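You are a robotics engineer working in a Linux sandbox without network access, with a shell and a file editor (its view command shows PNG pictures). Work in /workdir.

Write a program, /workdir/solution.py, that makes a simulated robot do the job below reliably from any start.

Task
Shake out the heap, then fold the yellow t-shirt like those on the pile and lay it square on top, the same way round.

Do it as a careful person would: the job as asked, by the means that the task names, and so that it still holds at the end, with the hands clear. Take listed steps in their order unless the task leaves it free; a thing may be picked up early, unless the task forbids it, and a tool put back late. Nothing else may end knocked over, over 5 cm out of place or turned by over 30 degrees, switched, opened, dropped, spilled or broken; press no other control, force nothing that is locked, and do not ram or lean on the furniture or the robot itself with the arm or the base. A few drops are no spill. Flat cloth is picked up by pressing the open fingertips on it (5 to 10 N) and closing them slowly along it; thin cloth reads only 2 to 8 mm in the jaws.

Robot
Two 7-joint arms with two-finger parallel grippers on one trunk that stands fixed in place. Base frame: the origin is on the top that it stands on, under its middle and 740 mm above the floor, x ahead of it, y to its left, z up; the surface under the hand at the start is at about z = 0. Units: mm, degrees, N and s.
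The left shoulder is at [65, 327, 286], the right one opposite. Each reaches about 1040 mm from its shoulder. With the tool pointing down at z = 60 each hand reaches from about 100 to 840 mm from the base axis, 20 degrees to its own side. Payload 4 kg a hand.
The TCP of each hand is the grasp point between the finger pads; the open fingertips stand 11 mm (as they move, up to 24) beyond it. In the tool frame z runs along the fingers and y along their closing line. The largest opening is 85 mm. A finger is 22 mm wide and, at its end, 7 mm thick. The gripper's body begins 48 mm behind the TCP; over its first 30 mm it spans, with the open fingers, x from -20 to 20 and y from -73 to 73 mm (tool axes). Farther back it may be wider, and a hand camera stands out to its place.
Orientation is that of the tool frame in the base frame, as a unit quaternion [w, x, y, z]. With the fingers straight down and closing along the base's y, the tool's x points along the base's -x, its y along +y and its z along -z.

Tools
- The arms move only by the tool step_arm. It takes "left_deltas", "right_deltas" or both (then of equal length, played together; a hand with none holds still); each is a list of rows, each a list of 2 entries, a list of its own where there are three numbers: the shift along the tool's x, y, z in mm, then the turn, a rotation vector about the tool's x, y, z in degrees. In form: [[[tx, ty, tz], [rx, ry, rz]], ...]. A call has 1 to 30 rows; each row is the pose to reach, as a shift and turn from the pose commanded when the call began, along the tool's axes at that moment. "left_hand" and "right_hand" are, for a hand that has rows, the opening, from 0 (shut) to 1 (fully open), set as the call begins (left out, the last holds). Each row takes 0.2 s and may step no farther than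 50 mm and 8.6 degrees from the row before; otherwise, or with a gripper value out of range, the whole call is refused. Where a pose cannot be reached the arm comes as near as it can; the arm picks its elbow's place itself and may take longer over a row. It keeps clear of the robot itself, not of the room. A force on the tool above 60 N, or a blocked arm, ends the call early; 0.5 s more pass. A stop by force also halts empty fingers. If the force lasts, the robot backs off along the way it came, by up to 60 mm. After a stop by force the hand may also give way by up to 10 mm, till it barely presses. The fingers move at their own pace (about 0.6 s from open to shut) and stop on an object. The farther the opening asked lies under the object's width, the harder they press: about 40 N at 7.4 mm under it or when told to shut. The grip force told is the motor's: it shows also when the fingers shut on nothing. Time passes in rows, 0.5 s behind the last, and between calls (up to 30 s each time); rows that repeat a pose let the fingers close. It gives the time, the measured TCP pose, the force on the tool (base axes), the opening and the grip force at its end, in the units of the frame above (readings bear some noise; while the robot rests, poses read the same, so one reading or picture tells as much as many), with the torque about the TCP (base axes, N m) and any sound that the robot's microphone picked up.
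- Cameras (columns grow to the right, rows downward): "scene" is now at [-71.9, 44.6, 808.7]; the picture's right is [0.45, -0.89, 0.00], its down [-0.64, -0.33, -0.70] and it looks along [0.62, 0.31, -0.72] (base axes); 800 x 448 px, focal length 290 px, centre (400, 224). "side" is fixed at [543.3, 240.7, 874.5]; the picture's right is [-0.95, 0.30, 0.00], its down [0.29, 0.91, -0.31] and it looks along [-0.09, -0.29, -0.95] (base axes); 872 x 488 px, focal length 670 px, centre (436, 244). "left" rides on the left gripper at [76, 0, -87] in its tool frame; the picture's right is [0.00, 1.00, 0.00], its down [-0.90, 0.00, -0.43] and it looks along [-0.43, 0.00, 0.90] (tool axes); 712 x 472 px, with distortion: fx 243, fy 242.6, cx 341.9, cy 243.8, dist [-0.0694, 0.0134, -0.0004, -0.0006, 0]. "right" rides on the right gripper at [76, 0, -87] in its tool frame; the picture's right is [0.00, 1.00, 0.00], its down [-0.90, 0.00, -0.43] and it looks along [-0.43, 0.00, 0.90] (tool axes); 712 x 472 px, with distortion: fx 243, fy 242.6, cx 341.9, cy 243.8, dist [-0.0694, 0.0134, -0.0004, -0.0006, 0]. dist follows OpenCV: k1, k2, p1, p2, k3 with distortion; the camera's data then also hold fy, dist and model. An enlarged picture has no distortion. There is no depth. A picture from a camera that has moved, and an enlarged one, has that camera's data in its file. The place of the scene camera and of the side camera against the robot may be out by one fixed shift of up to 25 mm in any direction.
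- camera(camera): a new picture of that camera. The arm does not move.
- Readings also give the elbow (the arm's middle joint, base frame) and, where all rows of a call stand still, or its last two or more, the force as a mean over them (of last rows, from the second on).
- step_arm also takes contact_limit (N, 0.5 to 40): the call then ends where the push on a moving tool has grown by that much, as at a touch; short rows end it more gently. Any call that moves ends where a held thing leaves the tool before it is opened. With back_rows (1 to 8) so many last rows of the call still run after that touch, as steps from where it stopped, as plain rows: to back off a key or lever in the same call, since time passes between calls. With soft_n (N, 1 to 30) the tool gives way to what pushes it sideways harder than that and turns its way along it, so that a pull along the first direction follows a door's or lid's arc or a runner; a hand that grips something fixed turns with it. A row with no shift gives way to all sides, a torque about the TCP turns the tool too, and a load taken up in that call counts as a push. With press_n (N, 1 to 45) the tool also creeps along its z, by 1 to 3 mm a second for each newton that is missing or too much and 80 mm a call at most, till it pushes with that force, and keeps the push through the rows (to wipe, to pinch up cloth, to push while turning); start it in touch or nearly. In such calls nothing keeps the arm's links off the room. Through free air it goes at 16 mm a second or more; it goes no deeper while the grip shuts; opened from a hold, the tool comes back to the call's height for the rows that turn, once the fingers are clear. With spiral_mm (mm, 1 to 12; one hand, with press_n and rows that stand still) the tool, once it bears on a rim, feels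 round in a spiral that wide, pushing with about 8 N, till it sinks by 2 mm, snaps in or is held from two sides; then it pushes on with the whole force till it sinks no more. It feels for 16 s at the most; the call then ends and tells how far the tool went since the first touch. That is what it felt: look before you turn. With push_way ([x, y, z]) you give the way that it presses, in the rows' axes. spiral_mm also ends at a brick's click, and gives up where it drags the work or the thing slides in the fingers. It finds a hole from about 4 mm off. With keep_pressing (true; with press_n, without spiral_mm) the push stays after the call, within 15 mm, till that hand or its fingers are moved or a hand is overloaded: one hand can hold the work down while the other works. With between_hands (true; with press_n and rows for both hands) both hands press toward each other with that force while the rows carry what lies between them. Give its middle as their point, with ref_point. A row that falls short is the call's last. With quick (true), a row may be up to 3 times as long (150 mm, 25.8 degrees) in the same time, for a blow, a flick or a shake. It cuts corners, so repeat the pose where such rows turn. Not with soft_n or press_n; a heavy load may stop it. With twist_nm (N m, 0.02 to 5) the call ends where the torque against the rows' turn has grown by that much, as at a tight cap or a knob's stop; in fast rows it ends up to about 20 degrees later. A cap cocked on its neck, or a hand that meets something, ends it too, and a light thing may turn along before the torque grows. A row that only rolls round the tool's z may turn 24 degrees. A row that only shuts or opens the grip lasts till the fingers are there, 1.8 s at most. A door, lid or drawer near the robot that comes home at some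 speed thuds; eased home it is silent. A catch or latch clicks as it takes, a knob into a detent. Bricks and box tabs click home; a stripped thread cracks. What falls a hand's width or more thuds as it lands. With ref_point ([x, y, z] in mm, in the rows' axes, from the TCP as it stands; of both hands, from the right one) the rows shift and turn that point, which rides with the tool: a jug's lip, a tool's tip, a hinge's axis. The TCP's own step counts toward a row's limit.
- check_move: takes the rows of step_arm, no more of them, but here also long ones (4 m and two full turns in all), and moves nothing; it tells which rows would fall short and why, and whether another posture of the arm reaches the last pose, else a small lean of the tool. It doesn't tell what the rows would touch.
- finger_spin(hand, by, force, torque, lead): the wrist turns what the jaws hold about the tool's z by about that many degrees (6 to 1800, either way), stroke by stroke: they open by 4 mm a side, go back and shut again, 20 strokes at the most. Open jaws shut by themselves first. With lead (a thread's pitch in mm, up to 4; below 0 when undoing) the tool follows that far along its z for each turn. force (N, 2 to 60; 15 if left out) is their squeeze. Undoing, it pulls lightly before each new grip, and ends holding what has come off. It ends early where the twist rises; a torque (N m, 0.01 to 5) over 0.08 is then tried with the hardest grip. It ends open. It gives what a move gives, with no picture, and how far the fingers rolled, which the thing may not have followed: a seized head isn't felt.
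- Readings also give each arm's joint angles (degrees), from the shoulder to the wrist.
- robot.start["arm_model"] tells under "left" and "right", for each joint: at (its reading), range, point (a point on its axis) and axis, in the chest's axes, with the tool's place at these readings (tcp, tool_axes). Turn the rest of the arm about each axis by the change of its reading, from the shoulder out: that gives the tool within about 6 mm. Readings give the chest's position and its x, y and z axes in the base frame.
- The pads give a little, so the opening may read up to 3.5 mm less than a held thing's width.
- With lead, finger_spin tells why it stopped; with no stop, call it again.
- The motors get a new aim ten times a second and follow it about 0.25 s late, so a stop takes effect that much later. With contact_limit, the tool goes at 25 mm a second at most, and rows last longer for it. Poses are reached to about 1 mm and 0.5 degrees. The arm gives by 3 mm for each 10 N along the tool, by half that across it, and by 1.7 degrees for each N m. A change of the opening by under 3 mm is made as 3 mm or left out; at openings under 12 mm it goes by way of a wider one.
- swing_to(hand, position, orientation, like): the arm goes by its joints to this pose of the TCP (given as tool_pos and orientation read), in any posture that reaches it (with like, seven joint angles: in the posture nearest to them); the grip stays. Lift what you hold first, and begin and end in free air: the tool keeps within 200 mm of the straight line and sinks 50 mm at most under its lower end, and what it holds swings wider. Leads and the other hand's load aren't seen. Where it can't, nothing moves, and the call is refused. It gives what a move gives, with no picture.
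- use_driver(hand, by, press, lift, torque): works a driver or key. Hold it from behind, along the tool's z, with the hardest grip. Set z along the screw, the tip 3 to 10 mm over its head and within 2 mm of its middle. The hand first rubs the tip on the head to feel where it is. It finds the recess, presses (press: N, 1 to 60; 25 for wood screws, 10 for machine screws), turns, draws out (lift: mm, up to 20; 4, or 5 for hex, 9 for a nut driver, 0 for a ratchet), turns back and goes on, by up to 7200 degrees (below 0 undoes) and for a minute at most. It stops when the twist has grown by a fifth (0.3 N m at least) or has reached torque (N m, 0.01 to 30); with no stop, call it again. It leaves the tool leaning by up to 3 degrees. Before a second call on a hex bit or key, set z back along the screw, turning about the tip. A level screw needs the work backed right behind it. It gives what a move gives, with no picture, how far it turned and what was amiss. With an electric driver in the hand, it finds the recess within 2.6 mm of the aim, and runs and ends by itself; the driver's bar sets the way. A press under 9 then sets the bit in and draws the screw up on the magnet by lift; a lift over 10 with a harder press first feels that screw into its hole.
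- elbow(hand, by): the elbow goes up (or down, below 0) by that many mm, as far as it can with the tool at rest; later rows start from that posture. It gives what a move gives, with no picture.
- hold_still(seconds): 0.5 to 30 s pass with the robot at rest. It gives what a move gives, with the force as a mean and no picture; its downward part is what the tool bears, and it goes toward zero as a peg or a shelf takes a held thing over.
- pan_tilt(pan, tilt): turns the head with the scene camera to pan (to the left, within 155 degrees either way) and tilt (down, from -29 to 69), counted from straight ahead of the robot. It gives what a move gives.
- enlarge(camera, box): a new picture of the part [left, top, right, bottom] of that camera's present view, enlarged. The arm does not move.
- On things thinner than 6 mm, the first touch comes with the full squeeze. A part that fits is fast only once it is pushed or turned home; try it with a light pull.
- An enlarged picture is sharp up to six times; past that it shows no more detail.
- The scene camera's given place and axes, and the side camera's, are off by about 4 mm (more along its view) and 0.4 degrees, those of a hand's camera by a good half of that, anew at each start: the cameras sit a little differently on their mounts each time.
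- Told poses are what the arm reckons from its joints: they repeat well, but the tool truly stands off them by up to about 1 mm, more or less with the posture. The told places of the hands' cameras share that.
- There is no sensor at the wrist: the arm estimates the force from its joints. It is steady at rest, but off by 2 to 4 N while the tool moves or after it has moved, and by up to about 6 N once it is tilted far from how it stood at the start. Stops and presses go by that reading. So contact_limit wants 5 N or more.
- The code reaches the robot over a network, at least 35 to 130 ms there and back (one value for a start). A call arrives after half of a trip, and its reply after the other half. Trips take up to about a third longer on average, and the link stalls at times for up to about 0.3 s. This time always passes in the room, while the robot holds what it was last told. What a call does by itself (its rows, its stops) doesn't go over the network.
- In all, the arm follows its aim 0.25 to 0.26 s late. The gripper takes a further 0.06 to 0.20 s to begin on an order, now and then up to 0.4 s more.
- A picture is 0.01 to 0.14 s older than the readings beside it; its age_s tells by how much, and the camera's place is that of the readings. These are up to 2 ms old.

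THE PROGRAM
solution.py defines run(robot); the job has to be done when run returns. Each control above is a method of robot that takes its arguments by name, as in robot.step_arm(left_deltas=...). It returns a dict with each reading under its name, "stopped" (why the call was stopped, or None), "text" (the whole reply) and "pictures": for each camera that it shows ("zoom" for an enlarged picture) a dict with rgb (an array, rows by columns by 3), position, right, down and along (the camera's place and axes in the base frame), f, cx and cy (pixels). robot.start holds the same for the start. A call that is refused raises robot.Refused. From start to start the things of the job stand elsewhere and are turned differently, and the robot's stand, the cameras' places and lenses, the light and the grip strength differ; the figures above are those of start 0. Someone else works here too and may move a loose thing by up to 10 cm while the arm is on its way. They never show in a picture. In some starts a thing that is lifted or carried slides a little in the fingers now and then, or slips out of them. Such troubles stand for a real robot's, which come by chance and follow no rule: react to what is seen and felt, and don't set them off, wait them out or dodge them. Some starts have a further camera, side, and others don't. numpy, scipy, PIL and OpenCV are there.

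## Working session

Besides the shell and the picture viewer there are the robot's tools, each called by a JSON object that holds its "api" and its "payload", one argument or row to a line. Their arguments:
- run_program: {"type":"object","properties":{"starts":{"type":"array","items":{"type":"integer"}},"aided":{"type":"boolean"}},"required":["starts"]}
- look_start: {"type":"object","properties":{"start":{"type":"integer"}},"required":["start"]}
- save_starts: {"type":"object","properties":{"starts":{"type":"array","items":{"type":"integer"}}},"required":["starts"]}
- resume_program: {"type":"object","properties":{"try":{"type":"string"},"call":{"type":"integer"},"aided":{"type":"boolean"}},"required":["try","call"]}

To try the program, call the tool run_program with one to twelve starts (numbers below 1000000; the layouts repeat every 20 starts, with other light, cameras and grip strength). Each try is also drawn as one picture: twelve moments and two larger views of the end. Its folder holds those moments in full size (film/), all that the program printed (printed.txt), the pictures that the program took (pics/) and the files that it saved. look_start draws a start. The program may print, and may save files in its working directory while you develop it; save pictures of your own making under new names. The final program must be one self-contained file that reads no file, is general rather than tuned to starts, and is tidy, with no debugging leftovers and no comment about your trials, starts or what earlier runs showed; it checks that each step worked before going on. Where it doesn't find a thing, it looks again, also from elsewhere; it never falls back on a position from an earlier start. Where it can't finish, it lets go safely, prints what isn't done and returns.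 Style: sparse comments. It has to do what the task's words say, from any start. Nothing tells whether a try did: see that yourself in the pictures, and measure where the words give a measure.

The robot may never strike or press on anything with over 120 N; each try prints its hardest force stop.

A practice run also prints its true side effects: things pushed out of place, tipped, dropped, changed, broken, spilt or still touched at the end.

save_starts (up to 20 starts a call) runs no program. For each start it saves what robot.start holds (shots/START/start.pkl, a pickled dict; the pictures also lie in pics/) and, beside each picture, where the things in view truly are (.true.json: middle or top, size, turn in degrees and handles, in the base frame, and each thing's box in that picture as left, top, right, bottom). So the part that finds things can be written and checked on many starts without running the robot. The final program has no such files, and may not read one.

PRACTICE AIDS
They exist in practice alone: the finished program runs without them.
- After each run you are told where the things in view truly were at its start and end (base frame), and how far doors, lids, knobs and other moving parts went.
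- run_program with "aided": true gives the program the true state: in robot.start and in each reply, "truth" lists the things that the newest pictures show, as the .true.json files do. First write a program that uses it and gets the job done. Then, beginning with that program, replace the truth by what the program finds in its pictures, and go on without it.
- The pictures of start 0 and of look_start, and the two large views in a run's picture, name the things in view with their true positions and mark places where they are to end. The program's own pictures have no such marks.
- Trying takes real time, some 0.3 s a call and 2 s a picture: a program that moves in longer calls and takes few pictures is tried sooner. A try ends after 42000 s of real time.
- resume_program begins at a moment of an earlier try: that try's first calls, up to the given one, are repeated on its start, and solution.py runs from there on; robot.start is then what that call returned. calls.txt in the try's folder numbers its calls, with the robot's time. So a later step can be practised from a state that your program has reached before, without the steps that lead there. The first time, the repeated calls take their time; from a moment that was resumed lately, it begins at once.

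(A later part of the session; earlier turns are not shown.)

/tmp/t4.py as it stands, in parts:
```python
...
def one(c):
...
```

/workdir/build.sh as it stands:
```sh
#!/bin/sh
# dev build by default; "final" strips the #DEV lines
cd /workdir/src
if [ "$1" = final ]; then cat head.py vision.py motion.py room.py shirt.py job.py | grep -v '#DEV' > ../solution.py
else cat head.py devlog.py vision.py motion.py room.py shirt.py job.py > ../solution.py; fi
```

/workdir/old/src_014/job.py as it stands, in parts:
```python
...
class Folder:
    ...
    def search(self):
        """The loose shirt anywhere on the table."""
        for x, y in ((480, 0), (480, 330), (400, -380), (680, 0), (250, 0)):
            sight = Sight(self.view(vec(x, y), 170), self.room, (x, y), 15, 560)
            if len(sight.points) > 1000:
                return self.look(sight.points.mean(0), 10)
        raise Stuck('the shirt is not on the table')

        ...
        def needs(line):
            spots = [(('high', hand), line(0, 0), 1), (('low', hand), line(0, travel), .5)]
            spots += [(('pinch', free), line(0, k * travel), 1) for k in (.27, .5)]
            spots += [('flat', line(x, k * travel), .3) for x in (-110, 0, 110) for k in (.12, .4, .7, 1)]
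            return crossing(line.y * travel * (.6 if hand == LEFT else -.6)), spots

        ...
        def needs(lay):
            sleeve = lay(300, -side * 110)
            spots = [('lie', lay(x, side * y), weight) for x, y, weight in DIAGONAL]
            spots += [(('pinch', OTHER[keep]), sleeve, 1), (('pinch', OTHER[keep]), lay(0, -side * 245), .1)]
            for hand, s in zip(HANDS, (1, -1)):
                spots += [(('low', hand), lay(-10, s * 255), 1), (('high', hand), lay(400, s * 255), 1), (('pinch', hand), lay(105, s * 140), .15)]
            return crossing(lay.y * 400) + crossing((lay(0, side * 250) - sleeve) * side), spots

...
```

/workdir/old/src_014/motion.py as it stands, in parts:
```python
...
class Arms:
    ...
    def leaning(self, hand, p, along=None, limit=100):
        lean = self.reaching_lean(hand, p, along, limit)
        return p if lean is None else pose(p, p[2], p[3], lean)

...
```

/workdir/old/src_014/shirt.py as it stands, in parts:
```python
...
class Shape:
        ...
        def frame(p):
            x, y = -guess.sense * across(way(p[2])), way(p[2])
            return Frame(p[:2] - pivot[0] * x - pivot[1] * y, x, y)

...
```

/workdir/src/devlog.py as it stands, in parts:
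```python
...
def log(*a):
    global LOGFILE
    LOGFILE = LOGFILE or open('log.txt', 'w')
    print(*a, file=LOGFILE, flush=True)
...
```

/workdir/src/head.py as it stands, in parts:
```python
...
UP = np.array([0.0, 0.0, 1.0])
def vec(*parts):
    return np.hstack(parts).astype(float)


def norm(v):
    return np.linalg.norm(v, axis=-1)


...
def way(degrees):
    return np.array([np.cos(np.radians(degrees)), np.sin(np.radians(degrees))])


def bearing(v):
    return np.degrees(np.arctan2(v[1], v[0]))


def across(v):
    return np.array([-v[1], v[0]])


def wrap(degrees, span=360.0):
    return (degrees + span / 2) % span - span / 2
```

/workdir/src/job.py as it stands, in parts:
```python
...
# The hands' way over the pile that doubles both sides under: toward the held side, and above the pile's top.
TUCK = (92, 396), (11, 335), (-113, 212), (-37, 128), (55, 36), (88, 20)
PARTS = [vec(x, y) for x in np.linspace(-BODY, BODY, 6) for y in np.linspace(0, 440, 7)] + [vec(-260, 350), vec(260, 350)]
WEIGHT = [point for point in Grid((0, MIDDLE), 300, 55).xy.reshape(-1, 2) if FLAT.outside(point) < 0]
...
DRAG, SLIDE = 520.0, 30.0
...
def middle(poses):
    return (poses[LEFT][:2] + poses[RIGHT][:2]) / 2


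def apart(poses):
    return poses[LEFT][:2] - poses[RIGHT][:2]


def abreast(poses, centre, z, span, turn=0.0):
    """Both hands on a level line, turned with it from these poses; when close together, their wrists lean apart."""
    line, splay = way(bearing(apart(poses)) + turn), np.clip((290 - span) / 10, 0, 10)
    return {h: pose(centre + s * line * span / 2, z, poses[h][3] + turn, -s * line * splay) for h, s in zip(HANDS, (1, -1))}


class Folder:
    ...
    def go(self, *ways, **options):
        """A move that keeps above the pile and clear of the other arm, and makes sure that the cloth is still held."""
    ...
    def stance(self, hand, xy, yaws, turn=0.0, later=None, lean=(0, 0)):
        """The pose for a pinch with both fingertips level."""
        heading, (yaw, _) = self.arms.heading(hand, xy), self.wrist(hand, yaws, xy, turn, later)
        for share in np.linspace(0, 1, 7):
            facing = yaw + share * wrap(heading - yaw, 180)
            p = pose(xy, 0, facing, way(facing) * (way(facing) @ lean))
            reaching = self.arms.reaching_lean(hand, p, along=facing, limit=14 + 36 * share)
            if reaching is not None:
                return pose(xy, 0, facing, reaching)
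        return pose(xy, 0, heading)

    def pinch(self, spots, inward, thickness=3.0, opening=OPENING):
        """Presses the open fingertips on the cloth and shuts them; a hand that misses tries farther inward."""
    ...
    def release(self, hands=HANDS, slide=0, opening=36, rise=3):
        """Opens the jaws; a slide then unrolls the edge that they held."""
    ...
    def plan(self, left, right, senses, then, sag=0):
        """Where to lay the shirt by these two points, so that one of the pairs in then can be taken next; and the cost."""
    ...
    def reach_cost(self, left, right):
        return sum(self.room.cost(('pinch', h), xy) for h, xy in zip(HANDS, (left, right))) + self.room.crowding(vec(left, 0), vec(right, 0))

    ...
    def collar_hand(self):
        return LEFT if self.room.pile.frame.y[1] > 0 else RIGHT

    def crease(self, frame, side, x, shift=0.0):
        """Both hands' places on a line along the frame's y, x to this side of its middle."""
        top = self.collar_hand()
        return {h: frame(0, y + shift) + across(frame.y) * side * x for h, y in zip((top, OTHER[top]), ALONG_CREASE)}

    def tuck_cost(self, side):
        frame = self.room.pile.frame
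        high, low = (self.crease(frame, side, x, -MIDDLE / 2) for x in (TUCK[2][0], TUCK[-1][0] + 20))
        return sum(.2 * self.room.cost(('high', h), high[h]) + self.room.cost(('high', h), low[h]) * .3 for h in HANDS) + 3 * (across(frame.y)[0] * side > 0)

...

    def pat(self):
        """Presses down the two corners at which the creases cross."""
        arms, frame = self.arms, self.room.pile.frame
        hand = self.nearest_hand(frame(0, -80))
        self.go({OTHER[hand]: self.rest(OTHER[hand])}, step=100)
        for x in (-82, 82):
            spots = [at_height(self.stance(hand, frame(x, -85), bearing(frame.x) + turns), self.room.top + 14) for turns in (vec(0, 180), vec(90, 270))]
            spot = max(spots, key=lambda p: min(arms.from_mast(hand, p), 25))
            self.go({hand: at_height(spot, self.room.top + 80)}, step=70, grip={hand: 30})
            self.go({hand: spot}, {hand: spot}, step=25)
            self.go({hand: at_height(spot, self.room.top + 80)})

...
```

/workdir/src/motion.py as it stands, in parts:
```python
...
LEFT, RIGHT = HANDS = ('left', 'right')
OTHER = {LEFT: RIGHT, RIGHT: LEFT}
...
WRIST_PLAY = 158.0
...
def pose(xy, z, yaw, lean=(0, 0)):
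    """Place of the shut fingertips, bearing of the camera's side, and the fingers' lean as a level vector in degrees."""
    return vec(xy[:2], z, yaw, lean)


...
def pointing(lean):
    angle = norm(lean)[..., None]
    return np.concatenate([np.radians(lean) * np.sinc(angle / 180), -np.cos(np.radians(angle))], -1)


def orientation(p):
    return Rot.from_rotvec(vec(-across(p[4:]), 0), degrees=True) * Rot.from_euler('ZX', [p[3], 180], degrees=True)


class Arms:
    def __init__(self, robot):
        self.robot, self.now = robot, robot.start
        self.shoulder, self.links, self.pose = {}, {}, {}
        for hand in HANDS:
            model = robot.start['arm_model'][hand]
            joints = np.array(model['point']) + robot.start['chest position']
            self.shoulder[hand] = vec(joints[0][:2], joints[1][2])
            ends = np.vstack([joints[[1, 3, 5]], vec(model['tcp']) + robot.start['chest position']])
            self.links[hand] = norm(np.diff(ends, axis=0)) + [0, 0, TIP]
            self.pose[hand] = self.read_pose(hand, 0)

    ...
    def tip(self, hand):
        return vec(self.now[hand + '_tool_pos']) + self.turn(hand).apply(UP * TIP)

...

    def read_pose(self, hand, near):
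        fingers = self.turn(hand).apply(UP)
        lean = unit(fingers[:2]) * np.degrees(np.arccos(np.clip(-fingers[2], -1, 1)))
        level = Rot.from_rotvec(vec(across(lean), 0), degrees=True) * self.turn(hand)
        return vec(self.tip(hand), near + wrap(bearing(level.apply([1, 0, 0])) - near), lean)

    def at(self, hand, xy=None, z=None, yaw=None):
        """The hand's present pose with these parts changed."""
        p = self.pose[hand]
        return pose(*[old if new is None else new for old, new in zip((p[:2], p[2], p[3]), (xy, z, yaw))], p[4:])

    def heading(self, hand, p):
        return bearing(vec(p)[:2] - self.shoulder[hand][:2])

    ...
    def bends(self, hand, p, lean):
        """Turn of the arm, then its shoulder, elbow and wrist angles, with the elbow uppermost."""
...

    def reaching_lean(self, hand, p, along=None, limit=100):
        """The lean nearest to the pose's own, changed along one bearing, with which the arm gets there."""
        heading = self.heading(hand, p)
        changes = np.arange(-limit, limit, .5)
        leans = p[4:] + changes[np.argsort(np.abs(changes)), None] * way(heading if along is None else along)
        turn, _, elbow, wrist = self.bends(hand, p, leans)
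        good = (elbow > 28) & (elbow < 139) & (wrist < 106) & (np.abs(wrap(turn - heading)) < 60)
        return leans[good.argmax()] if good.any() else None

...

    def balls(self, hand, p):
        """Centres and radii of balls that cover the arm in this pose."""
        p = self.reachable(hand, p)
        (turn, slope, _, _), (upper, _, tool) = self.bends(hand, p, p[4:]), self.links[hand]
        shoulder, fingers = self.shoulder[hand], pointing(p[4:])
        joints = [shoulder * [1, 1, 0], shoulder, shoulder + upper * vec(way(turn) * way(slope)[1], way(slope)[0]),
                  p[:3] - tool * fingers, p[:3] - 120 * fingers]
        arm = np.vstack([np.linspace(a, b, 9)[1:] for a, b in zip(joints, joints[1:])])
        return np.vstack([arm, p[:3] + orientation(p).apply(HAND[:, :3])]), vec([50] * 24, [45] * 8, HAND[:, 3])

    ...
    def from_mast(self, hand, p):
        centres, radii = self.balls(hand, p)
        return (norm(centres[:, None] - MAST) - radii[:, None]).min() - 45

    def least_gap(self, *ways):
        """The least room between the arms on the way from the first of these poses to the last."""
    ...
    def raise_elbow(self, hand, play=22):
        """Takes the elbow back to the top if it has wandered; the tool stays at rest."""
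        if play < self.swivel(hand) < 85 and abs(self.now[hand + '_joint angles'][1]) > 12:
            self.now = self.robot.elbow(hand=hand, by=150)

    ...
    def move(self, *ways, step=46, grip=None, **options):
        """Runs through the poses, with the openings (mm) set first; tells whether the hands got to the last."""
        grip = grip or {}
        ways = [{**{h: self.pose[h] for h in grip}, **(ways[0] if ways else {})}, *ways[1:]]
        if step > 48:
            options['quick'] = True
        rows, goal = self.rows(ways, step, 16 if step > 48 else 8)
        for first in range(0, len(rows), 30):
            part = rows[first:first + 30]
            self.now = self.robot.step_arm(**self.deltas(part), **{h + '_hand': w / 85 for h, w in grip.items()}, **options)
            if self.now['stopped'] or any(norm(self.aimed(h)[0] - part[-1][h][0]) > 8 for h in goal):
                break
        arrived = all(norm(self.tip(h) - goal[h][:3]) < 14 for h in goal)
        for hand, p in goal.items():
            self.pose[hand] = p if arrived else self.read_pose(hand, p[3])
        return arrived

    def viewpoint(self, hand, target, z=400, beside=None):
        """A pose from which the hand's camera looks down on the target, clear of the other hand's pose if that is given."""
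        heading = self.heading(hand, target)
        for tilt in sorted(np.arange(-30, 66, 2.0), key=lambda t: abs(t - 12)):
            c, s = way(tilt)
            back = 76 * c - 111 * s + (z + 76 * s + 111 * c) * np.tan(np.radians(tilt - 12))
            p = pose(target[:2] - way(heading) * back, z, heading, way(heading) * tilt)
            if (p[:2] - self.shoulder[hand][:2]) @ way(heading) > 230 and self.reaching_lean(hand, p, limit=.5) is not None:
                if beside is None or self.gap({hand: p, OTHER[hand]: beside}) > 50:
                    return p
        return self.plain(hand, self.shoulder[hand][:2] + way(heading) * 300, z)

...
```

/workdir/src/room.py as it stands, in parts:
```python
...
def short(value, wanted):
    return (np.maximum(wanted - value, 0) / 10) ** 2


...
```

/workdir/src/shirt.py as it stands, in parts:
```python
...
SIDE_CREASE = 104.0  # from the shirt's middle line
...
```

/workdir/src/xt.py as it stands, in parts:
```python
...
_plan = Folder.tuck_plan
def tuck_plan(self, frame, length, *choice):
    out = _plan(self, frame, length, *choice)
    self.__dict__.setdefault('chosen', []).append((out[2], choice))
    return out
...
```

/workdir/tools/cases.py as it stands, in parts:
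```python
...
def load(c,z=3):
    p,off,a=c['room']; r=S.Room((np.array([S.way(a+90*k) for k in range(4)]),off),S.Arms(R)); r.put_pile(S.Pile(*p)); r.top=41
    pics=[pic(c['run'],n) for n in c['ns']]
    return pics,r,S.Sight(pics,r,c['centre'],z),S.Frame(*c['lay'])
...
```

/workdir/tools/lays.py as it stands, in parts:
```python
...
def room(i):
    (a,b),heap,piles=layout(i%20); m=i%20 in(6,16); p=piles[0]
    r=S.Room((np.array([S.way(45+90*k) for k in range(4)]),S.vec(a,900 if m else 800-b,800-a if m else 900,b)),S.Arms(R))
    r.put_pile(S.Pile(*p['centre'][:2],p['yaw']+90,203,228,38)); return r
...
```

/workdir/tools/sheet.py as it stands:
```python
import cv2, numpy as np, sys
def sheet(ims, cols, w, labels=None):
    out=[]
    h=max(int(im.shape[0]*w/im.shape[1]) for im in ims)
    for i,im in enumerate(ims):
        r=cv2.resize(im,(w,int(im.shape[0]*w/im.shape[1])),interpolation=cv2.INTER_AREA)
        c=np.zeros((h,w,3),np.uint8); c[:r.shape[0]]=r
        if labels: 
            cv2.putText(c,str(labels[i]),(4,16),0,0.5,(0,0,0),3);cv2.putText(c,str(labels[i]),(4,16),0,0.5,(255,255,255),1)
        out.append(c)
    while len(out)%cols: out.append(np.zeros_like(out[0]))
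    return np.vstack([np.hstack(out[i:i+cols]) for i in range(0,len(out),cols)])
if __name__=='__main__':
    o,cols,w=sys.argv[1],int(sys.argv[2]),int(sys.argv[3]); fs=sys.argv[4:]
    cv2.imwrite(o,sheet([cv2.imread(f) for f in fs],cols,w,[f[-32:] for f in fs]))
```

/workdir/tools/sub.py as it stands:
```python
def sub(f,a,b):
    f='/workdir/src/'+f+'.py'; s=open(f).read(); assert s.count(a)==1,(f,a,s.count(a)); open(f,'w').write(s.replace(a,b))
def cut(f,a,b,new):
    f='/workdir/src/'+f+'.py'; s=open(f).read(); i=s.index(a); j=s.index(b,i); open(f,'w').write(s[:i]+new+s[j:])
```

```bash
cd /workdir; python - <<'E'
import re,glob,json
best=[]
for f in glob.glob('runs/*/log.txt'):
    for l in open(f):
        m=re.search(r'#(\d+) camera (\w+) truth .*\] (\d\.\d+) (\d+\.\d)',l)
        if m and m[2]!='side': best.append((float(m[3]),f,m[1],m[4]))
best.sort(reverse=True)
seen=set()
for b in best:
    if b[1] not in seen: seen.add(b[1]); print(b)
    if len(seen)>14: break
print([json.load(open(f))['things'][0].get('lies_open') for f in sorted(glob.glob('shots/*/pics/*scene*.true.json'))])
E
for r in 018_start243 018_start244 018_start240 018_start249 019_start262; do echo $r; grep -v '^  #' runs/$r/log.txt | grep -E "shirt fit|pairs|waist" | cut -c1-200; done; cat tools/looks.py
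```

```text
(0.91, 'runs/016_start206/log.txt', '153', '29.0')
(0.88, 'runs/009_start0/log.txt', '2', '25.0')
(0.88, 'runs/008_start0/log.txt', '2', '25.0')
(0.88, 'runs/007_start0/log.txt', '84', '25.0')
(0.87, 'runs/019_start271/log.txt', '179', '25.0')
(0.87, 'runs/018_start247/log.txt', '92', '16.0')
(0.87, 'runs/011_start106/log.txt', '101', '55.0')
(0.86, 'runs/011_start103/log.txt', '71', '34.0')
(0.85, 'runs/014_start129/log.txt', '79', '37.0')
(0.82, 'runs/017_start239/log.txt', '174', '24.0')
(0.82, 'runs/011_start105/log.txt', '140', '52.0')
(0.81, 'runs/014_start120/log.txt', '92', '29.0')
(0.8, 'runs/017_start233/log.txt', '181', '20.0')
(0.8, 'runs/017_start226/log.txt', '81', '26.0')
(0.8, 'runs/016_start207/log.txt', '77', '34.0')
[0.18, 0.17, 0.17, 0.17, 0.17, 0.17, 0.17, 0.18, 0.17, 0.17, 0.17, 0.17, 0.17, 0.17, 0.18, 0.17, 0.17, 0.17, 0.17, 0.17]
018_start243
shirt fit 0.94 [159. 157.] [-237.  370.] up True [-155.   21.] [-237.  370.]right
   pairs 56.9[-155.   21.][-237.  370.]1 73.0[-155.   21.][-237.  370.]0
shirt fit 0.96 [159.  37.] [-237.  370.] up False [200. 387.] [245. 361.] [155.  21.]e [-237.  370.]right
   pairs 9.6[200. 387.][-237.  370.]1 13.1[245. 361.][-237.  370.]1
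shirt fit 0.92 [200. 387.] [-237.  370.] up True [155.  21.] [155.  75.] [245. 361.]e
   waist [0.0, 0.0, 1.0, 0.44, 0.0, 0.0]
018_start244
shirt fit 0.95 [129.  19.] [-189.  397.] up False [200. 387.] [245. 361.] [155.  21.]e [-189.  397.]right
   pairs 15.1[200. 387.][-189.  397.]1 16.9[245. 361.][-189.  397.]1 33.8[155.  21.][200. 387.]1
shirt fit 0.93 [200. 387.] [-189.  397.] up True [155.  21.] [-155.   21.] [155.  75.] [-155.   75.] [-245.  361.]e
   waist [0.01, 0.0, 0.88, 1.0, 0.0, 0.0]
018_start240
shirt fit 0.94 [153.  19.] [-237.  370.] up False [200. 387.] [245. 361.] [155.  21.]e [-237.  370.]right
   pairs 1.0[200. 387.][-237.  370.]1
shirt fit 0.95 [153.  19.] [-237.  370.] up False [200. 387.] [245. 361.] [155.  21.]e [-237.  370.]right
   pairs 1.9[200. 387.][-237.  370.]1
shirt fit 0.92 [200. 387.] [-237.  370.] up True [-155.   21.] [155.  75.] [-155.   75.] [245. 361.]e [-245.  361.]e
   waist [0.01, 0.0, 0.6, 1.0, 0.0, 0.0]
018_start249
shirt fit 0.95 [153.  19.] [-237.  370.] up False [200. 387.] [245. 361.] [155.  21.]e [-237.  370.]right
   pairs 6.7[200. 387.][-237.  370.]1 7.3[245. 361.][-237.  370.]1
shirt fit 0.94 [200. 387.] [-237.  370.] up True [155.  21.] [155.  75.] [-155.   75.]
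   waist [0.01, 0.0, 1.0, 1.0, 0.0, 0.0]
019_start262
shirt fit 0.96 [243. 367.] [-231.  328.] up True [155.  21.] [155.  75.] [245. 361.]e [-231.  328.]right
   waist [0.0, 0.0, 1.0, 0.7, 0.0, 0.0]
"looks.py out [r= h= cols=] start...: top view of every look after a lay"
import sys,glob,re,numpy as np,cv2; sys.path[:0]=['/workdir','/workdir/tools']
import solution as S; from tops import pic,top; from sheet import sheet
def index(run):
    L=open(f'/workdir/runs/{run}/log.txt').read().split('\n')
    P=sorted(f.split('/')[-1][:3] for f in glob.glob(f'/workdir/runs/{run}/pics/*.png') if '/000_' not in f)
    cams=[i for i,l in enumerate(L) if re.match(r'  #\d+ (camera|enlarge)',l)]
    return L,dict(zip(cams,P))
if __name__=='__main__':
    o=dict(r=1.9,h=400,cols=4,key='look/view'); ims=[]; lab=[]
    for a in sys.argv[2:]:
        if '=' in a: k,v=a.split('='); o[k]=v; continue
        L,P=index(a); n=0
        for i,l in enumerate(L):
            if o['key'] in l:
                ns=[]; j=i+1
                while j<len(L) and (j in P or 'TRUE' in L[j]):
                    if j in P: ns.append(P[j])
                    j+=1
                m=next(filter(None,(re.search(r'sight \d+ \[\s*(\S+)\s+(\S+)\]',x) for x in L[j:j+8])),None)
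                if not m or not ns or 'not where' in ' '.join(L[j:j+2]): continue
                ims.append(top([pic(a,n) for n in ns],[float(m[1]),float(m[2])],float(o['h']),float(o['r']),4)); lab.append(a[9:]+' '+l.split()[1]+' '+','.join(ns))
    cv2.imwrite(sys.argv[1],sheet(ims,int(o['cols']),ims[0].shape[1],lab))
```

```bash
cd /workdir; cat tools/plans2.py | head -60; cat tools/allsim.sh; grep -h -E "^pile now|   stack |in-plane" runs/019_start{262,269,271,279}/log.txt runs/018_start{243,249}/log.txt runs/017_start222/log.txt | cut -c1-330
```

```text
import sys,time,numpy as np,cv2; sys.path[:0]=['/workdir','/workdir/tools']
import solution as S
from lays import room,R
from sheet import sheet
import os; os.chdir('/tmp'); S.log=lambda *a:None
ims=[]; M=np.array([-1,1]); k=.27
for i in map(int,sys.argv[1:] or range(20)):
  F=S.Folder(R); F.room=room(i); F.note_pile(F.room.pile); P=F.room.pile
  px=lambda p:np.round(np.c_[170-np.atleast_2d(p)[:,1]*k*.9,260-np.atleast_2d(p)[:,0]*k*.9]).astype(np.int32)
  g=np.stack(np.meshgrid(np.arange(340),np.arange(280)),-1); xy=np.dstack([(260-g[...,1])/k/.9,(170-g[...,0])/k/.9])
  im=np.full((280,340,3),60,np.uint8); im[F.room.inside(xy)>0]=230; im[P.distance(xy)<0]=(40,190,240)
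  cv2.line(im,*map(tuple,px([P.frame(0,0),P.frame(0,115)])),(0,0,0),2)
  for b in(*F.room.bases.values(),(0,0)): cv2.circle(im,tuple(px(b)[0]),12,(90,90,90),-1)
  W=S.WAIST; then=[(W[0],W[1]),(W[1],W[0])]; txt=''
  def draw(l,r,c,f,col):
      global txt
      txt+=f' {c:.0f}'
      if f:
          o=S.hanging(l,r).local(S.OUTLINE); o[:,0]=abs(o[:,0])-19; cv2.polylines(im,[px(f.place(o))],True,col,1)
          for s,cc in((1,(0,160,0)),(-1,(160,0,160))): cv2.circle(im,tuple(px(f(0,s*S.norm(l-r)/2))[0]),3,cc,-1)
  l,r=S.ARM,S.ARM*M
  draw(l,r,*F.plan(l,r,[1,-1],then),(0,0,255))
  l,r=S.HEM*M,S.SLEEVE
  draw(l,r,*F.plan(l,r,(1,-1),[[S.ARM*M,r]],sag=50),(255,0,0))
  cv2.putText(im,f'{i}: '+txt,(4,18),0,.55,(255,255,255),2); ims.append(im)
cv2.imwrite('/workdir/v/plans.png',sheet(ims[:30],5,340))
#!/bin/bash
# usage: allsim.sh list...
export OMP_NUM_THREADS=1 OPENBLAS_NUM_THREADS=1
cd /workdir; printf '%s\n' "$@" | xargs -P2 -n1 python tools/sim.py 2>&1 | grep -v '^Not done' | cut -c1-420
pile now [349. 575.] 122.2 [203. 226.] 34.0
   stack 9.7 side 1 (1, (180, 180), 8, None) gap 29 [424. 206.   0. -36.   4.  -3.] [565. 103.   0. -36.  -4.   3.] | [404. 700. 253. -58.   4.  -7.] [483. 544. 253. -58.  20.  56.] | [234. 592.  61. -58.   4.  -7.] [326. 445.  61. -58.   1.  21.]
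   in-plane [[32.0, 33.0, 37.0, 29.0, 20.0, 17.0], [-8.0, -8.0, -8.0, -8.0, -8.0, -8.0]]
pile now [318. 528.] 128.3 [200. 225.] 36.0
   stack 7.5 side 1 (1, (180, 180), 8, None) gap 29 [404. 166.   0. -36.   4.  -3.] [545.  65.   0. -36.  -4.   3.] | [360. 656. 252. -52.   5.  -6.] [457. 511. 252. -52.  15.  48.] | [203. 532.  60. -52.   5.  -6.] [310. 395.  60. -52.  -3.  12.]
   in-plane [[25.0, 26.0, 28.0, 22.0, 14.0, 12.0], [-8.0, -8.0, -8.0, -8.0, -8.0, -8.0]]
pile now [277. 463.] 111.2 [203. 224.] 36.0
pile now [276. 462.] 111.6 [206. 227.] 30.0
   stack 6.9 side 1 (1, (0, 0), 8, None) gap 29 [307. 204.   0.  62.  -2.  -4.] [226.  50.   0.  62.   2.   4.] | [353. 574. 253. 112.   3.  -7.] [412. 410. 253. 112.   7.  29.] | [167. 501.  61. 112.   1. -11.] [230. 339.  61. 112.  -3.   7.]
   in-plane [[23.0, 23.0, 24.0, 15.0, 8.0, 8.0], [-6.0, -8.0, -8.0, -8.0, -8.0, -11.0]]
pile now [290. 561.] 121.5 [200. 226.] 28.0
   stack 9.6 side 1 (1, (180, 180), 8, None) gap 29 [407. 233.   0. -31.   4.  -3.] [557. 144.   0. -31.  -4.   3.] | [344. 689. 253. -59.   4.  -7.] [424. 534. 253. -59.  14.  50.] | [173. 584.  61. -59.   4.  -7.] [263. 435.  61. -59.  -2.  16.]
   in-plane [[31.0, 32.0, 35.0, 27.0, 18.0, 15.0], [-7.0, -8.0, -8.0, -8.0, -8.0, -8.0]]
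pile now [268. 421.] 115.0 [198. 222.] 38.0
   stack 8.5 side 1 gap 70 mast [236, 150, 236, 102] [387. 167.   0. 126.   3.  -4.] [490.  27.   0. -54.  -3.   4.] | [337. 539. 252. 115.   3.  -7.] [406. 379. 252. -65.   5.  24.] | [156. 455.  60. 115.  -5. -19.] [229. 296.  60. -65.  -3.   7.]
pile now [317. 524.] 128.8 [200. 225.] 32.0
   stack 7.4 side 1 gap 29 mast [236, 144, 236, 108] [409. 164.   0. -35.   4.  -3.] [552.  64.   0. -35.  -4.   3.] | [359. 652. 253. -51.   5.  -6.] [457. 507. 253. -51.  15.  48.] | [202. 526.  61. -51.   5.  -6.] [311. 390.  61. -51.   0.  11.]
pile now [352. 576.] 122.1 [205. 228.] 26.0
   stack 10.0 side 1 gap 29 [413. 191.   0. -31.   4.  -3.] [562. 100.   0. -31.  -4.   3.] | [412. 708. 252. -58.   4.  -7.] [490. 552. 252. -58.  22.  59.] | [240. 600.  60. -58.   4.  -7.] [332. 452.  60. -58.   1.  22.]
```

```bash
cd /workdir; cat tools/sub.py; python - <<'E'
import sys; sys.path.insert(0,'tools')
from sub import *
sub('motion','''def orientation(p):
    return Rot.from_rotvec(vec(-across(p[4:]), 0), degrees=True) * Rot.from_euler('ZX', [p[3], 180], degrees=True)
''','''def leaning(fingers):
    return fingers[..., :2] / (norm(fingers[..., :2])[..., None] + 1e-9) * np.degrees(np.arccos(np.clip(-fingers[..., 2:], -1, 1)))


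def orientation(p):
    return Rot.from_rotvec(vec(-across(p[4:]), 0), degrees=True) * Rot.from_euler('ZX', [p[3], 180], degrees=True)


def pose_of(tip, turn, near):
    """The pose with this orientation whose yaw is nearest to the given one."""
    lean = leaning(turn.apply(UP))
    level = Rot.from_rotvec(vec(across(lean), 0), degrees=True) * turn
    return vec(tip, near + wrap(bearing(level.apply([1, 0, 0])) - near), lean)
''')
cut('motion','    def read_pose(self, hand, near):','    def at(self, hand','')
sub('motion','self.pose[hand] = self.read_pose(hand, 0)','self.pose[hand] = pose_of(self.tip(hand), self.turn(hand), 0)')
sub('motion','else self.read_pose(hand, p[3])','else pose_of(self.tip(hand), self.turn(hand), p[3])')
cut('motion','    def reaching_lean(self','    def balls(self','''    def reaches(self, hand, p, lean):
        turn, _, elbow, wrist = self.bends(hand, p, lean)
        return (elbow > 28) & (elbow < 139) & (wrist < 106) & (np.abs(wrap(turn - self.heading(hand, p))) < 60)

    def reaching_lean(self, hand, p, along, limit):
        """The lean nearest to the pose's own, changed along one bearing, with which the arm gets there."""
        changes = np.arange(-limit, limit, .5)
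        leans = p[4:] + changes[np.argsort(np.abs(changes)), None] * way(along)
        good = self.reaches(hand, p, leans)
        return leans[good.argmax()] if good.any() else None

    def reachable(self, hand, p):
        """The pose with its lean and yaw changed as far as the arm needs."""
        lean = self.reaching_lean(hand, p, self.heading(hand, p), 100)
        lean = p[4:] if lean is None else lean
        turn = self.bends(hand, p, lean)[0]
        return pose(p, p[2], np.clip(p[3], turn - WRIST_PLAY, turn + WRIST_PLAY), lean)

    def rolled(self, hand, p, line):
        """The pose turned about a level line through the fingertips, as far as the arm needs."""
        rolls = Rot.from_rotvec(np.outer(sorted(range(-72, 73), key=abs), vec(line, 0)), degrees=True)
        good = self.reaches(hand, p, leaning(rolls.apply(pointing(p[4:]))))
        return pose_of(p[:3], rolls[int(good.argmax())] * orientation(p), p[3])

''')
sub('motion','self.reaching_lean(hand, p, limit=.5) is not None:','self.reaches(hand, p, p[4:]):')
sub('job','self.arms.reaching_lean(hand, p, along=facing, limit=14 + 36 * share)','self.arms.reaching_lean(hand, p, facing, 14 + 36 * share)')
sub('job','''TUCK = (92, 396), (11, 335), (-113, 212), (-37, 128), (55, 36), (88, 20)
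''','''TUCK = np.array([(110, 385), (0, 270), (-143, 215), (-55, 125), (55, 36), (88, 20)], float)
''')
sub('job','for x in (TUCK[2][0], TUCK[-1][0] + 20))','for x in (-115, 110))')
cut('job','    def tuck_plan(self','    def pat(self','''    def tuck_plan(self, frame, length, side, facings, splays, roll, cramped):
        """The cost of stacking by this side, the poses for the pinch, the way to above the pile, and the way down."""
        arms, pile, top = self.arms, self.room.pile.frame, self.collar_hand()
        turn, starts = wrap(bearing(pile.y) - bearing(frame.y)), self.crease(frame, side, SIDE_CREASE)
        path = TUCK + cramped * (np.arange(len(TUCK)) == 2)[:, None]
        cost, spots, tuck = self.reach_cost(starts[LEFT], starts[RIGHT]) + self.tuck_cost(side) + sum(splays) / 8 + cramped / 10, {}, [{} for _ in path]
        for hand, facing, splay, inward in zip((top, OTHER[top]), facings, splays, (-1, 1)):
            # The pinch at the collar end must stay nearly upright to catch both layers.
            yaw, lean = bearing(frame.y) + facing, 5 if hand == top else splay
            places = [self.crease(pile, side, x, 5 - length / 2 - inward * 3)[hand] for x, _ in path]
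            spots[hand] = self.stance(hand, starts[hand] + inward * frame.y * (lean - 5) / 3, [yaw], turn, places[-1], inward * lean * frame.y)
            cost += (wrap(spots[hand][3] - yaw) / 10) ** 2
            for poses, xy, (_, z) in zip(tuck, places, path):
                p = pose(xy + inward * pile.y * (lean - 5) / 3, self.room.top + z, spots[hand][3] + turn, inward * splay * pile.y)
                p = arms.rolled(hand, p, pile.y) if roll else p
                poses[hand] = aim = arms.reachable(hand, p)
                kink = norm(orientation(aim).inv().apply(vec(pile.y, 0)) - orientation(spots[hand]).inv().apply(vec(frame.y, 0)))
                cost += ((aim[3] - p[3]) / 14) ** 2 + norm(aim[4:]) / 100 + kink * (2 if hand == top else 6)
                # Cloth hangs to the side that the fingers lean to.
                aim[:2] -= pile.x * (pile.x @ aim[4:]) * min(p[2] / 600, .35)
            slid = tuck[-1][hand] + pose(across(pile.y) * side * SLIDE, 0, 0)
            cost += short(min(arms.from_mast(hand, p) for p in (tuck[2][hand], slid)), 25)
        start, span = middle(spots) - across(frame.y) * side * 50, norm(apart(spots))
        carry = [abreast(spots, start, 250, span)]
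        carry += [abreast(spots, start + (middle(tuck[0]) - start) * k, tuck[0][top][2] + 15, span, turn * k) for k in np.linspace(0, 1, 6)[:-1]]
        return cost, side, spots, carry + tuck[:1], tuck

    def stack(self, frame, length):
        """Takes both layers at one side's crease, and doubles both sides under as it lays the shirt on the pile."""
        arms, pile, top = self.arms, self.room.pile, self.collar_hand()
        choices = itertools.product((1, -1), itertools.product((0, 180), repeat=2), ((8, 7), (8, 17), (18, 17)), (False, True), (0, 28))
        best = 80, None
        for cost, side, spots, carry, tuck in sorted((self.tuck_plan(frame, length, *choice) for choice in choices), key=lambda plan: plan[0]):
            if cost < best[0]:
                gap = arms.least_gap(spots, *carry, *tuck)
                best = min(best, (cost + short(gap, 30) + 80 * (gap < 4), side, spots, carry, tuck), key=lambda plan: plan[0])
        if best[1] is None:
            return False
        cost, side, spots, carry, tuck = best
        log('   stack', round(cost, 1), 'side', side, 'gap', round(arms.least_gap(spots, *carry, *tuck)), 'mast', [round(arms.from_mast(h, t[h])) for t in (tuck[2], tuck[-1]) for h in HANDS], *spots.values(), '|', *tuck[2].values(), '|', *tuck[-1].values())  #DEV
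        log('   kinks', top, *[(np.round([np.degrees(np.arcsin(pointing(t[h][4:])[:2] @ y)) for t, y in [(spots, frame.y)] + [(t, pile.frame.y) for t in tuck]]), np.round([t[h][4:] @ pile.frame.x for t in tuck])) for h in (top, OTHER[top])], 'z', tuck[2][top][2] - self.room.top)  #DEV
        self.pinch(spots, {top: -frame.y, OTHER[top]: frame.y}, thickness=6)
        self.go(*carry, step=70)
        self.over_pile = True
        for hand in HANDS:
            arms.raise_elbow(hand)
        self.go(*tuck[:1] * 3, *tuck[1:3], step=30)
        self.go(*tuck[3:], step=34)
        self.release(slide=across(pile.frame.y) * side * SLIDE, opening=28, rise=1)
        self.pat()
        return True

''')
E
./build.sh; time tools/allsim.sh $(seq 0 19) > /tmp/all.txt; for i in $(seq 0 19); do echo -n "$i "; grep -E "   stack|kinks" /tmp/m$i/log.txt | sed 's/array//g; s/\.,/,/g; s/  */ /g' | cut -c1-260 | sed 's/\] \[.*|.*//' | tr '\n' ' '; echo; done; tail -5 /tmp/all.txt
```

```text
def sub(f,a,b):
    f='/workdir/src/'+f+'.py'; s=open(f).read(); assert s.count(a)==1,(f,a,s.count(a)); open(f,'w').write(s.replace(a,b))
def cut(f,a,b,new):
    f='/workdir/src/'+f+'.py'; s=open(f).read(); i=s.index(a); j=s.index(b,i); open(f,'w').write(s[:i]+new+s[j:])
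0  stack 6.8 side 1 gap 34 mast [236, 160, 236, 158  kinks left (([-5, -8, -8, -8, -8, -8, -8.]), ([ -0, -0, -0, -0, -23, -32.])) (([7, 7, 7, 7, 7, 7, 7.]), ([15, 20, 39, 19, -0, -0.])) z 215.0 
1  stack 6.3 side 1 gap 34 mast [236, 151, 236, 150  kinks left (([-5, -8, -8, -8, -8, -8, -8.]), ([ -0, -0, -0, -0, -8, -16.])) (([7, 7, 7, 7, 7, 7, 7.]), ([21, 25, 45, 25, 3, -0.])) z 215.0 
2  stack 12.7 side 1 gap 43 mast [236, 111, 236, 114  kinks left (([-5, -8, -8, -8, -8, -8, -8.]), ([-0, -0, -0, -0, -0, -0.])) (([17, 17, 17, 17, 17, 17, 17.]), ([36, 42, 69, 43, 19, 14.])) z 215.0 
3  stack 11.3 side 1 gap 25 mast [236, 116, 236, 102  kinks left (([-5, -5, -8, -8, -8, -8, -8.]), ([ 6, -0, -0, -0, -9, -17.])) (([7, 7, 7, 7, 7, 7, 7.]), ([16, 15, 31, 10, -0, -0.])) z 215.0 
4  stack 38.8 side -1 gap 29 mast [57, 23, 236, 164  kinks left (([-5, -8, -8, -8, 6, -8, -8.]), ([ -0, -0, -0, -1, -22, -17.])) (([6, 7, 7, 7, 7, 7, 7.]), ([-0, -0, -0, -0, -0, -0.])) z 215.00000000000003 
5  stack 14.0 side -1 gap 22 mast [44, 103, 236, 180  kinks left (([-5, -8, -8, -8, -8, -8, -8.]), ([ -0, -0, -0, 24, -33, -26.])) (([7, 7, 7, 7, 7, 7, 7.]), ([ 6, -0, -0, -0, -0, -0.])) z 215.0 
6  stack 5.0 side 1 gap 34 mast [228, 236, 228, 236  kinks left (([-5, -8, -8, -8, -8, -8, -8.]), ([13, 17, 36, 17, -0, -0.])) (([7, 7, 7, 7, 7, 7, 7.]), ([-0, -0, -0, -0, -0, -0.])) z 215.0 
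7  stack 17.7 side 1 gap 32 mast [235, 134, 235, 125  kinks left (([-5, -8, -8, -8, -8, -8, -8.]), ([ 0, 0, 0, 0, -17, -25.])) (([7, 7, 7, 7, 7, 7, 7.]), ([10, 12, 30, 10, 0, 0.])) z 215.00000000000003 
8  stack 17.0 side -1 gap 14 mast [63, 127, 236, 181  kinks left (([-5, -8, -8, -8, -8, -8, -8.]), ([ -0, -0, -0, 30, -36, -29.])) (([17, 17, 17, 17, 17, 17, 17.]), ([11, -0, -0, -0, -0, -0.])) z 215.0 
9  stack 8.9 side 1 gap 34 mast [236, 102, 236, 105  kinks left (([-5, -8, -8, -8, -8, -8, -8.]), ([-0, -0, -0, -0, -0, -0.])) (([7, 7, 7, 7, 7, 7, 7.]), ([33, 37, 59, 37, 14, 8.])) z 215.0 
10  stack 4.3 side 1 gap 34 mast [236, 153, 236, 139  kinks left (([-5, -8, -8, -8, -8, -8, -8.]), ([-0, -0, -0, -0, -0, -6.])) (([7, 7, 7, 7, 7, 7, 7.]), ([14, 13, 30, 9, -0, -0.])) z 215.0 
11  stack 8.9 side 1 gap 45 mast [236, 129, 236, 114  kinks left (([-10, -8, -8, -8, -8, -8, -8.]), ([ 2, 0, 0, 0, 0, -6.])) (([17, 17, 17, 17, 17, 17, 17.]), ([14, 14, 30, 10, 0, 0.])) z 215.0 
12  stack 5.9 side 1 gap 34 mast [236, 182, 236, 156  kinks left (([-5, -8, -8, -8, -8, -8, -8.]), ([ -0, -0, -0, -0, -15, -23.])) (([7, 7, 7, 7, 7, 7, 7.]), ([-0, -0, 12, -0, -0, -0.])) z 215.0 
13  stack 8.2 side 1 gap 47 mast [236, 153, 236, 117  kinks left (([-5, -8, -8, -8, -8, -8, -8.]), ([ 4, -0, -0, -0, -2, -9.])) (([17, 17, 17, 17, 17, 17, 17.]), ([ 4, -0, 17, -0, -0, -0.])) z 215.0 
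14  stack 23.6 side -1 gap 19 mast [33, 169, 236, 192  kinks left (([-5, -8, -8, -8, -8, 17, -8.]), ([ -0, -0, -0, 8, -2, -40.])) (([17, 17, 17, 17, 17, 17, 17.]), ([ 7, -0, -0, -0, -0, -0.])) z 243.00000000000003 
15  stack 12.5 side 1 gap 32 mast [235, 164, 235, 151  kinks left (([-5, -8, -8, -8, -8, -8, -8.]), ([ 1, 0, 0, 0, -22, -31.])) (([7, 7, 7, 7, 7, 7, 7.]), ([ 3, 2, 21, 0, 0, 0.])) z 215.00000000000003 
16  stack 10.4 side -1 gap 32 mast [221, 222, 210, 236  kinks left (([-5, -8, -8, -8, -8, -8, -8.]), ([31, 3, 0, 0, 0, 3.])) (([7, 7, 7, 7, 7, 7, 7.]), ([0, 0, 0, 0, 0, 0.])) z 215.0 
17  stack 14.5 side -1 gap 23 mast [26, 170, 236, 175  kinks left (([-5, -8, -8, -8, -8, -8, -8.]), ([ -0, -0, -0, 10, -44, -36.])) (([7, 7, 7, 7, 7, 7, 7.]), ([11, -0, -0, -0, -0, -0.])) z 215.0 
18  stack 7.1 side 1 gap 48 mast [236, 143, 236, 141  kinks left (([-12, -8, -8, -8, -8, -8, -8.]), ([ 0, 0, 0, 0, -5, -13.])) (([7, 7, 7, 7, 7, 7, 7.]), ([23, 28, 49, 28, 6, 0.])) z 215.0 
19  stack 16.2 side -1 gap 46 mast [228, 89, 236, 100  kinks left (([-5, -8, -8, -8, -8, -8, -8.]), ([3, 0, 0, 0, 0, 0.])) (([17, 17, 17, 17, 17, 17, 17.]), ([63, 35, 8, 16, 31, 37.])) z 215.0 
15 DONE t 197 cpu 11 gap 54 sw 65 [] []
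16 DONE t 210 cpu 11 gap 54 sw 87 [] [(102, '\nleft fast 20'), (114, '\nright fast 26')]
17 DONE t 254 cpu 14 gap 33 sw 70 [] [(30, '\nright fast 18')]
18 DONE t 197 cpu 13 gap 69 sw 71 [] [(31, '\nright fast 28'), (69, '\nright fast 18')]
19 DONE t 397 cpu 22 gap 33 sw 72 [] []
real	2m13.535s
user	4m4.322s
sys	0m2.400s
```

```bash
cd /workdir; python - <<'E'
import sys; sys.path.insert(0,'tools')
from sub import *
sub('job','''            slid = tuck[-1][hand] + pose(across(pile.y) * side * SLIDE, 0, 0)
''','''            cost += norm(np.diff([poses[hand][4:] for poses in tuck], axis=0)).sum() / 40
            slid = tuck[-1][hand] + pose(across(pile.y) * side * SLIDE, 0, 0)
''')
E
./build.sh; for r in 018_start256 017_start236; do echo $r; grep -v '^  #' runs/$r/log.txt | grep -v -E "sight|ink|neck" | cut -c1-200; done; python tools/looks.py /tmp/s.png r=2.2 h=420 cols=4 019_start276 018_start256 017_start236
```

```text
018_start256
   TRUE PILE [([447.0, -184.0], -42.0)]
pile [ 447. -186.] 46 [198. 223.] 36.0 table [470. 644. 328. 662.] 45.0
felt [ 448. -186.   41.] [ 1. -0.  0.]
plan tail right right 0.5 [560. 230.] -140
plan tail right left 1.1 [510. 230.] -135
plan tail left right 4.2 [ 270. -180.] 95
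plan ends right 37.3 [190. 130.] -10 1.0
span 530
shirt fit 0.94 [159.  61.] [-243.  352.] up False [200. 387.] [-200.  387.] [155.  21.]e [-243.  352.]right
   pairs 46.2[200. 387.][-243.  352.]1 48.9[200. 387.][-200.  387.]1 80.6[155.  21.][200. 387.]1 81.3[200. 387.][-200.  387.]0 89.8[200. 387.][-243.  352.]0
span 452
shirt fit 0.96 [200. 387.] [-243.  352.] up True [-155.   21.] [-155.   75.] [245. 361.]e [-245.  361.]e
   waist [0.0, 0.0, 0.0, 0.96, 0.0, 0.0]
   halve 1.1 16.4 19.5
span 280
pile now [ 448. -182.] 44.5 [210. 225.] 28.0
   halved [434. -55.] 113 length 234 skew 15.0 mark 57.0 [0.0, 0.0, 0.0, 0.016, 0.025]
   stack 2.4 side 1 gap 29 mast [213, 236, 217, 219] [262.  83.   0. -67.   2.  -5.] [330. -77.   0. -67.  -2.   5.] | [ 581. -201.  253. -136.    6.  -18.] [ 461. -328.  253. -136.    6.    6.] | [ 4
stack [2. 4.] 0.3 [215. 228.] 60.0 mark [-14. -47.] out 11
017_start236
   TRUE PILE [([447.0, -184.0], -42.0)]
pile [ 448. -190.] 46 [200. 224.] 36.0 table [470. 612. 334. 664.] 45.0
felt [ 449. -189.   41.] [-1. -0.  0.]
plan tail right right 0.5 [560. 220.] -140
plan tail right left 1.1 [510. 230.] -135
plan ends right 35.7 [190. 130.] -10 1.0
span 484
shirt fit 0.91 [153.  19.] [-189.  397.] up False [200. 387.] [245. 361.] [135. 421.] [155.  21.]e [-189.  397.]right
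   pairs 30.6[245. 361.][-189.  397.]1 34.2[135. 421.][-189.  397.]1 35.1[200. 387.][-189.  397.]1 63.2[200. 387.][-189.  397.]0 65.6[155.  21.][200. 387.]1
span 402
shirt fit 0.89 [245. 361.] [-189.  397.] up True [-155.   21.] [-155.   75.] [245. 361.]e [-245.  361.]e
   waist [0.03, 0.0, 0.02, 0.98, 0.0, 0.0, 0.1] [-17. 283.]
   pairs 57.0[-245.  361.][-155.   75.]1 59.6[-245.  361.][-155.   21.]1 64.3[-155.   75.][-245.  361.]1 66.6[-155.   21.][-245.  361.]1 79.9[-155.   21.][-245.  361.]0
span 369
shirt fit 0.98 [123. 430.] [159.  37.] up True [-155.   21.] [-155.   75.] [155.  21.]e
   pairs 38.1[155.  21.][-155.   21.]1 46.6[155.  21.][-155.   75.]1
span 334
shirt fit 0.93 [155.  21.] [-155.   21.] up True [155.  75.] [-155.   75.] [-135.  421.] [155.  21.]e [-155.   21.]e
   waist [0.03, 0.0, 1.0, 0.58, 0.0, 0.0, 0.34] [ 20. 310.]
   halve 9.8 4.6 5.5
   TRUE PILE [([447.0, -194.0], -42.0)]
span 280
   TRUE PILE [([447.0, -196.0], -42.0)]
pile now [ 449. -200.] 45.8 [203. 224.] 36.0
   halved [314.  27.] 70 length 245 skew -6.0 mark 65.0 [0.0, 0.0, 0.033, 0.001, 0.013]
   stack 11.2 side 1 gap 19 [284. 245.   0.  85.   1.  15.] [223.  82.   0. -90.  -0.   5.] | [ 584. -225.  253.   61.    8.  -20.] [ 467. -355.  253. -114.    6.    6.] | [443. -88.  61.  61.  -6.  -
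stack [ 6. -1.] -2.9 [211. 234.] 66.0 mark [  9. -41.] out 12
```

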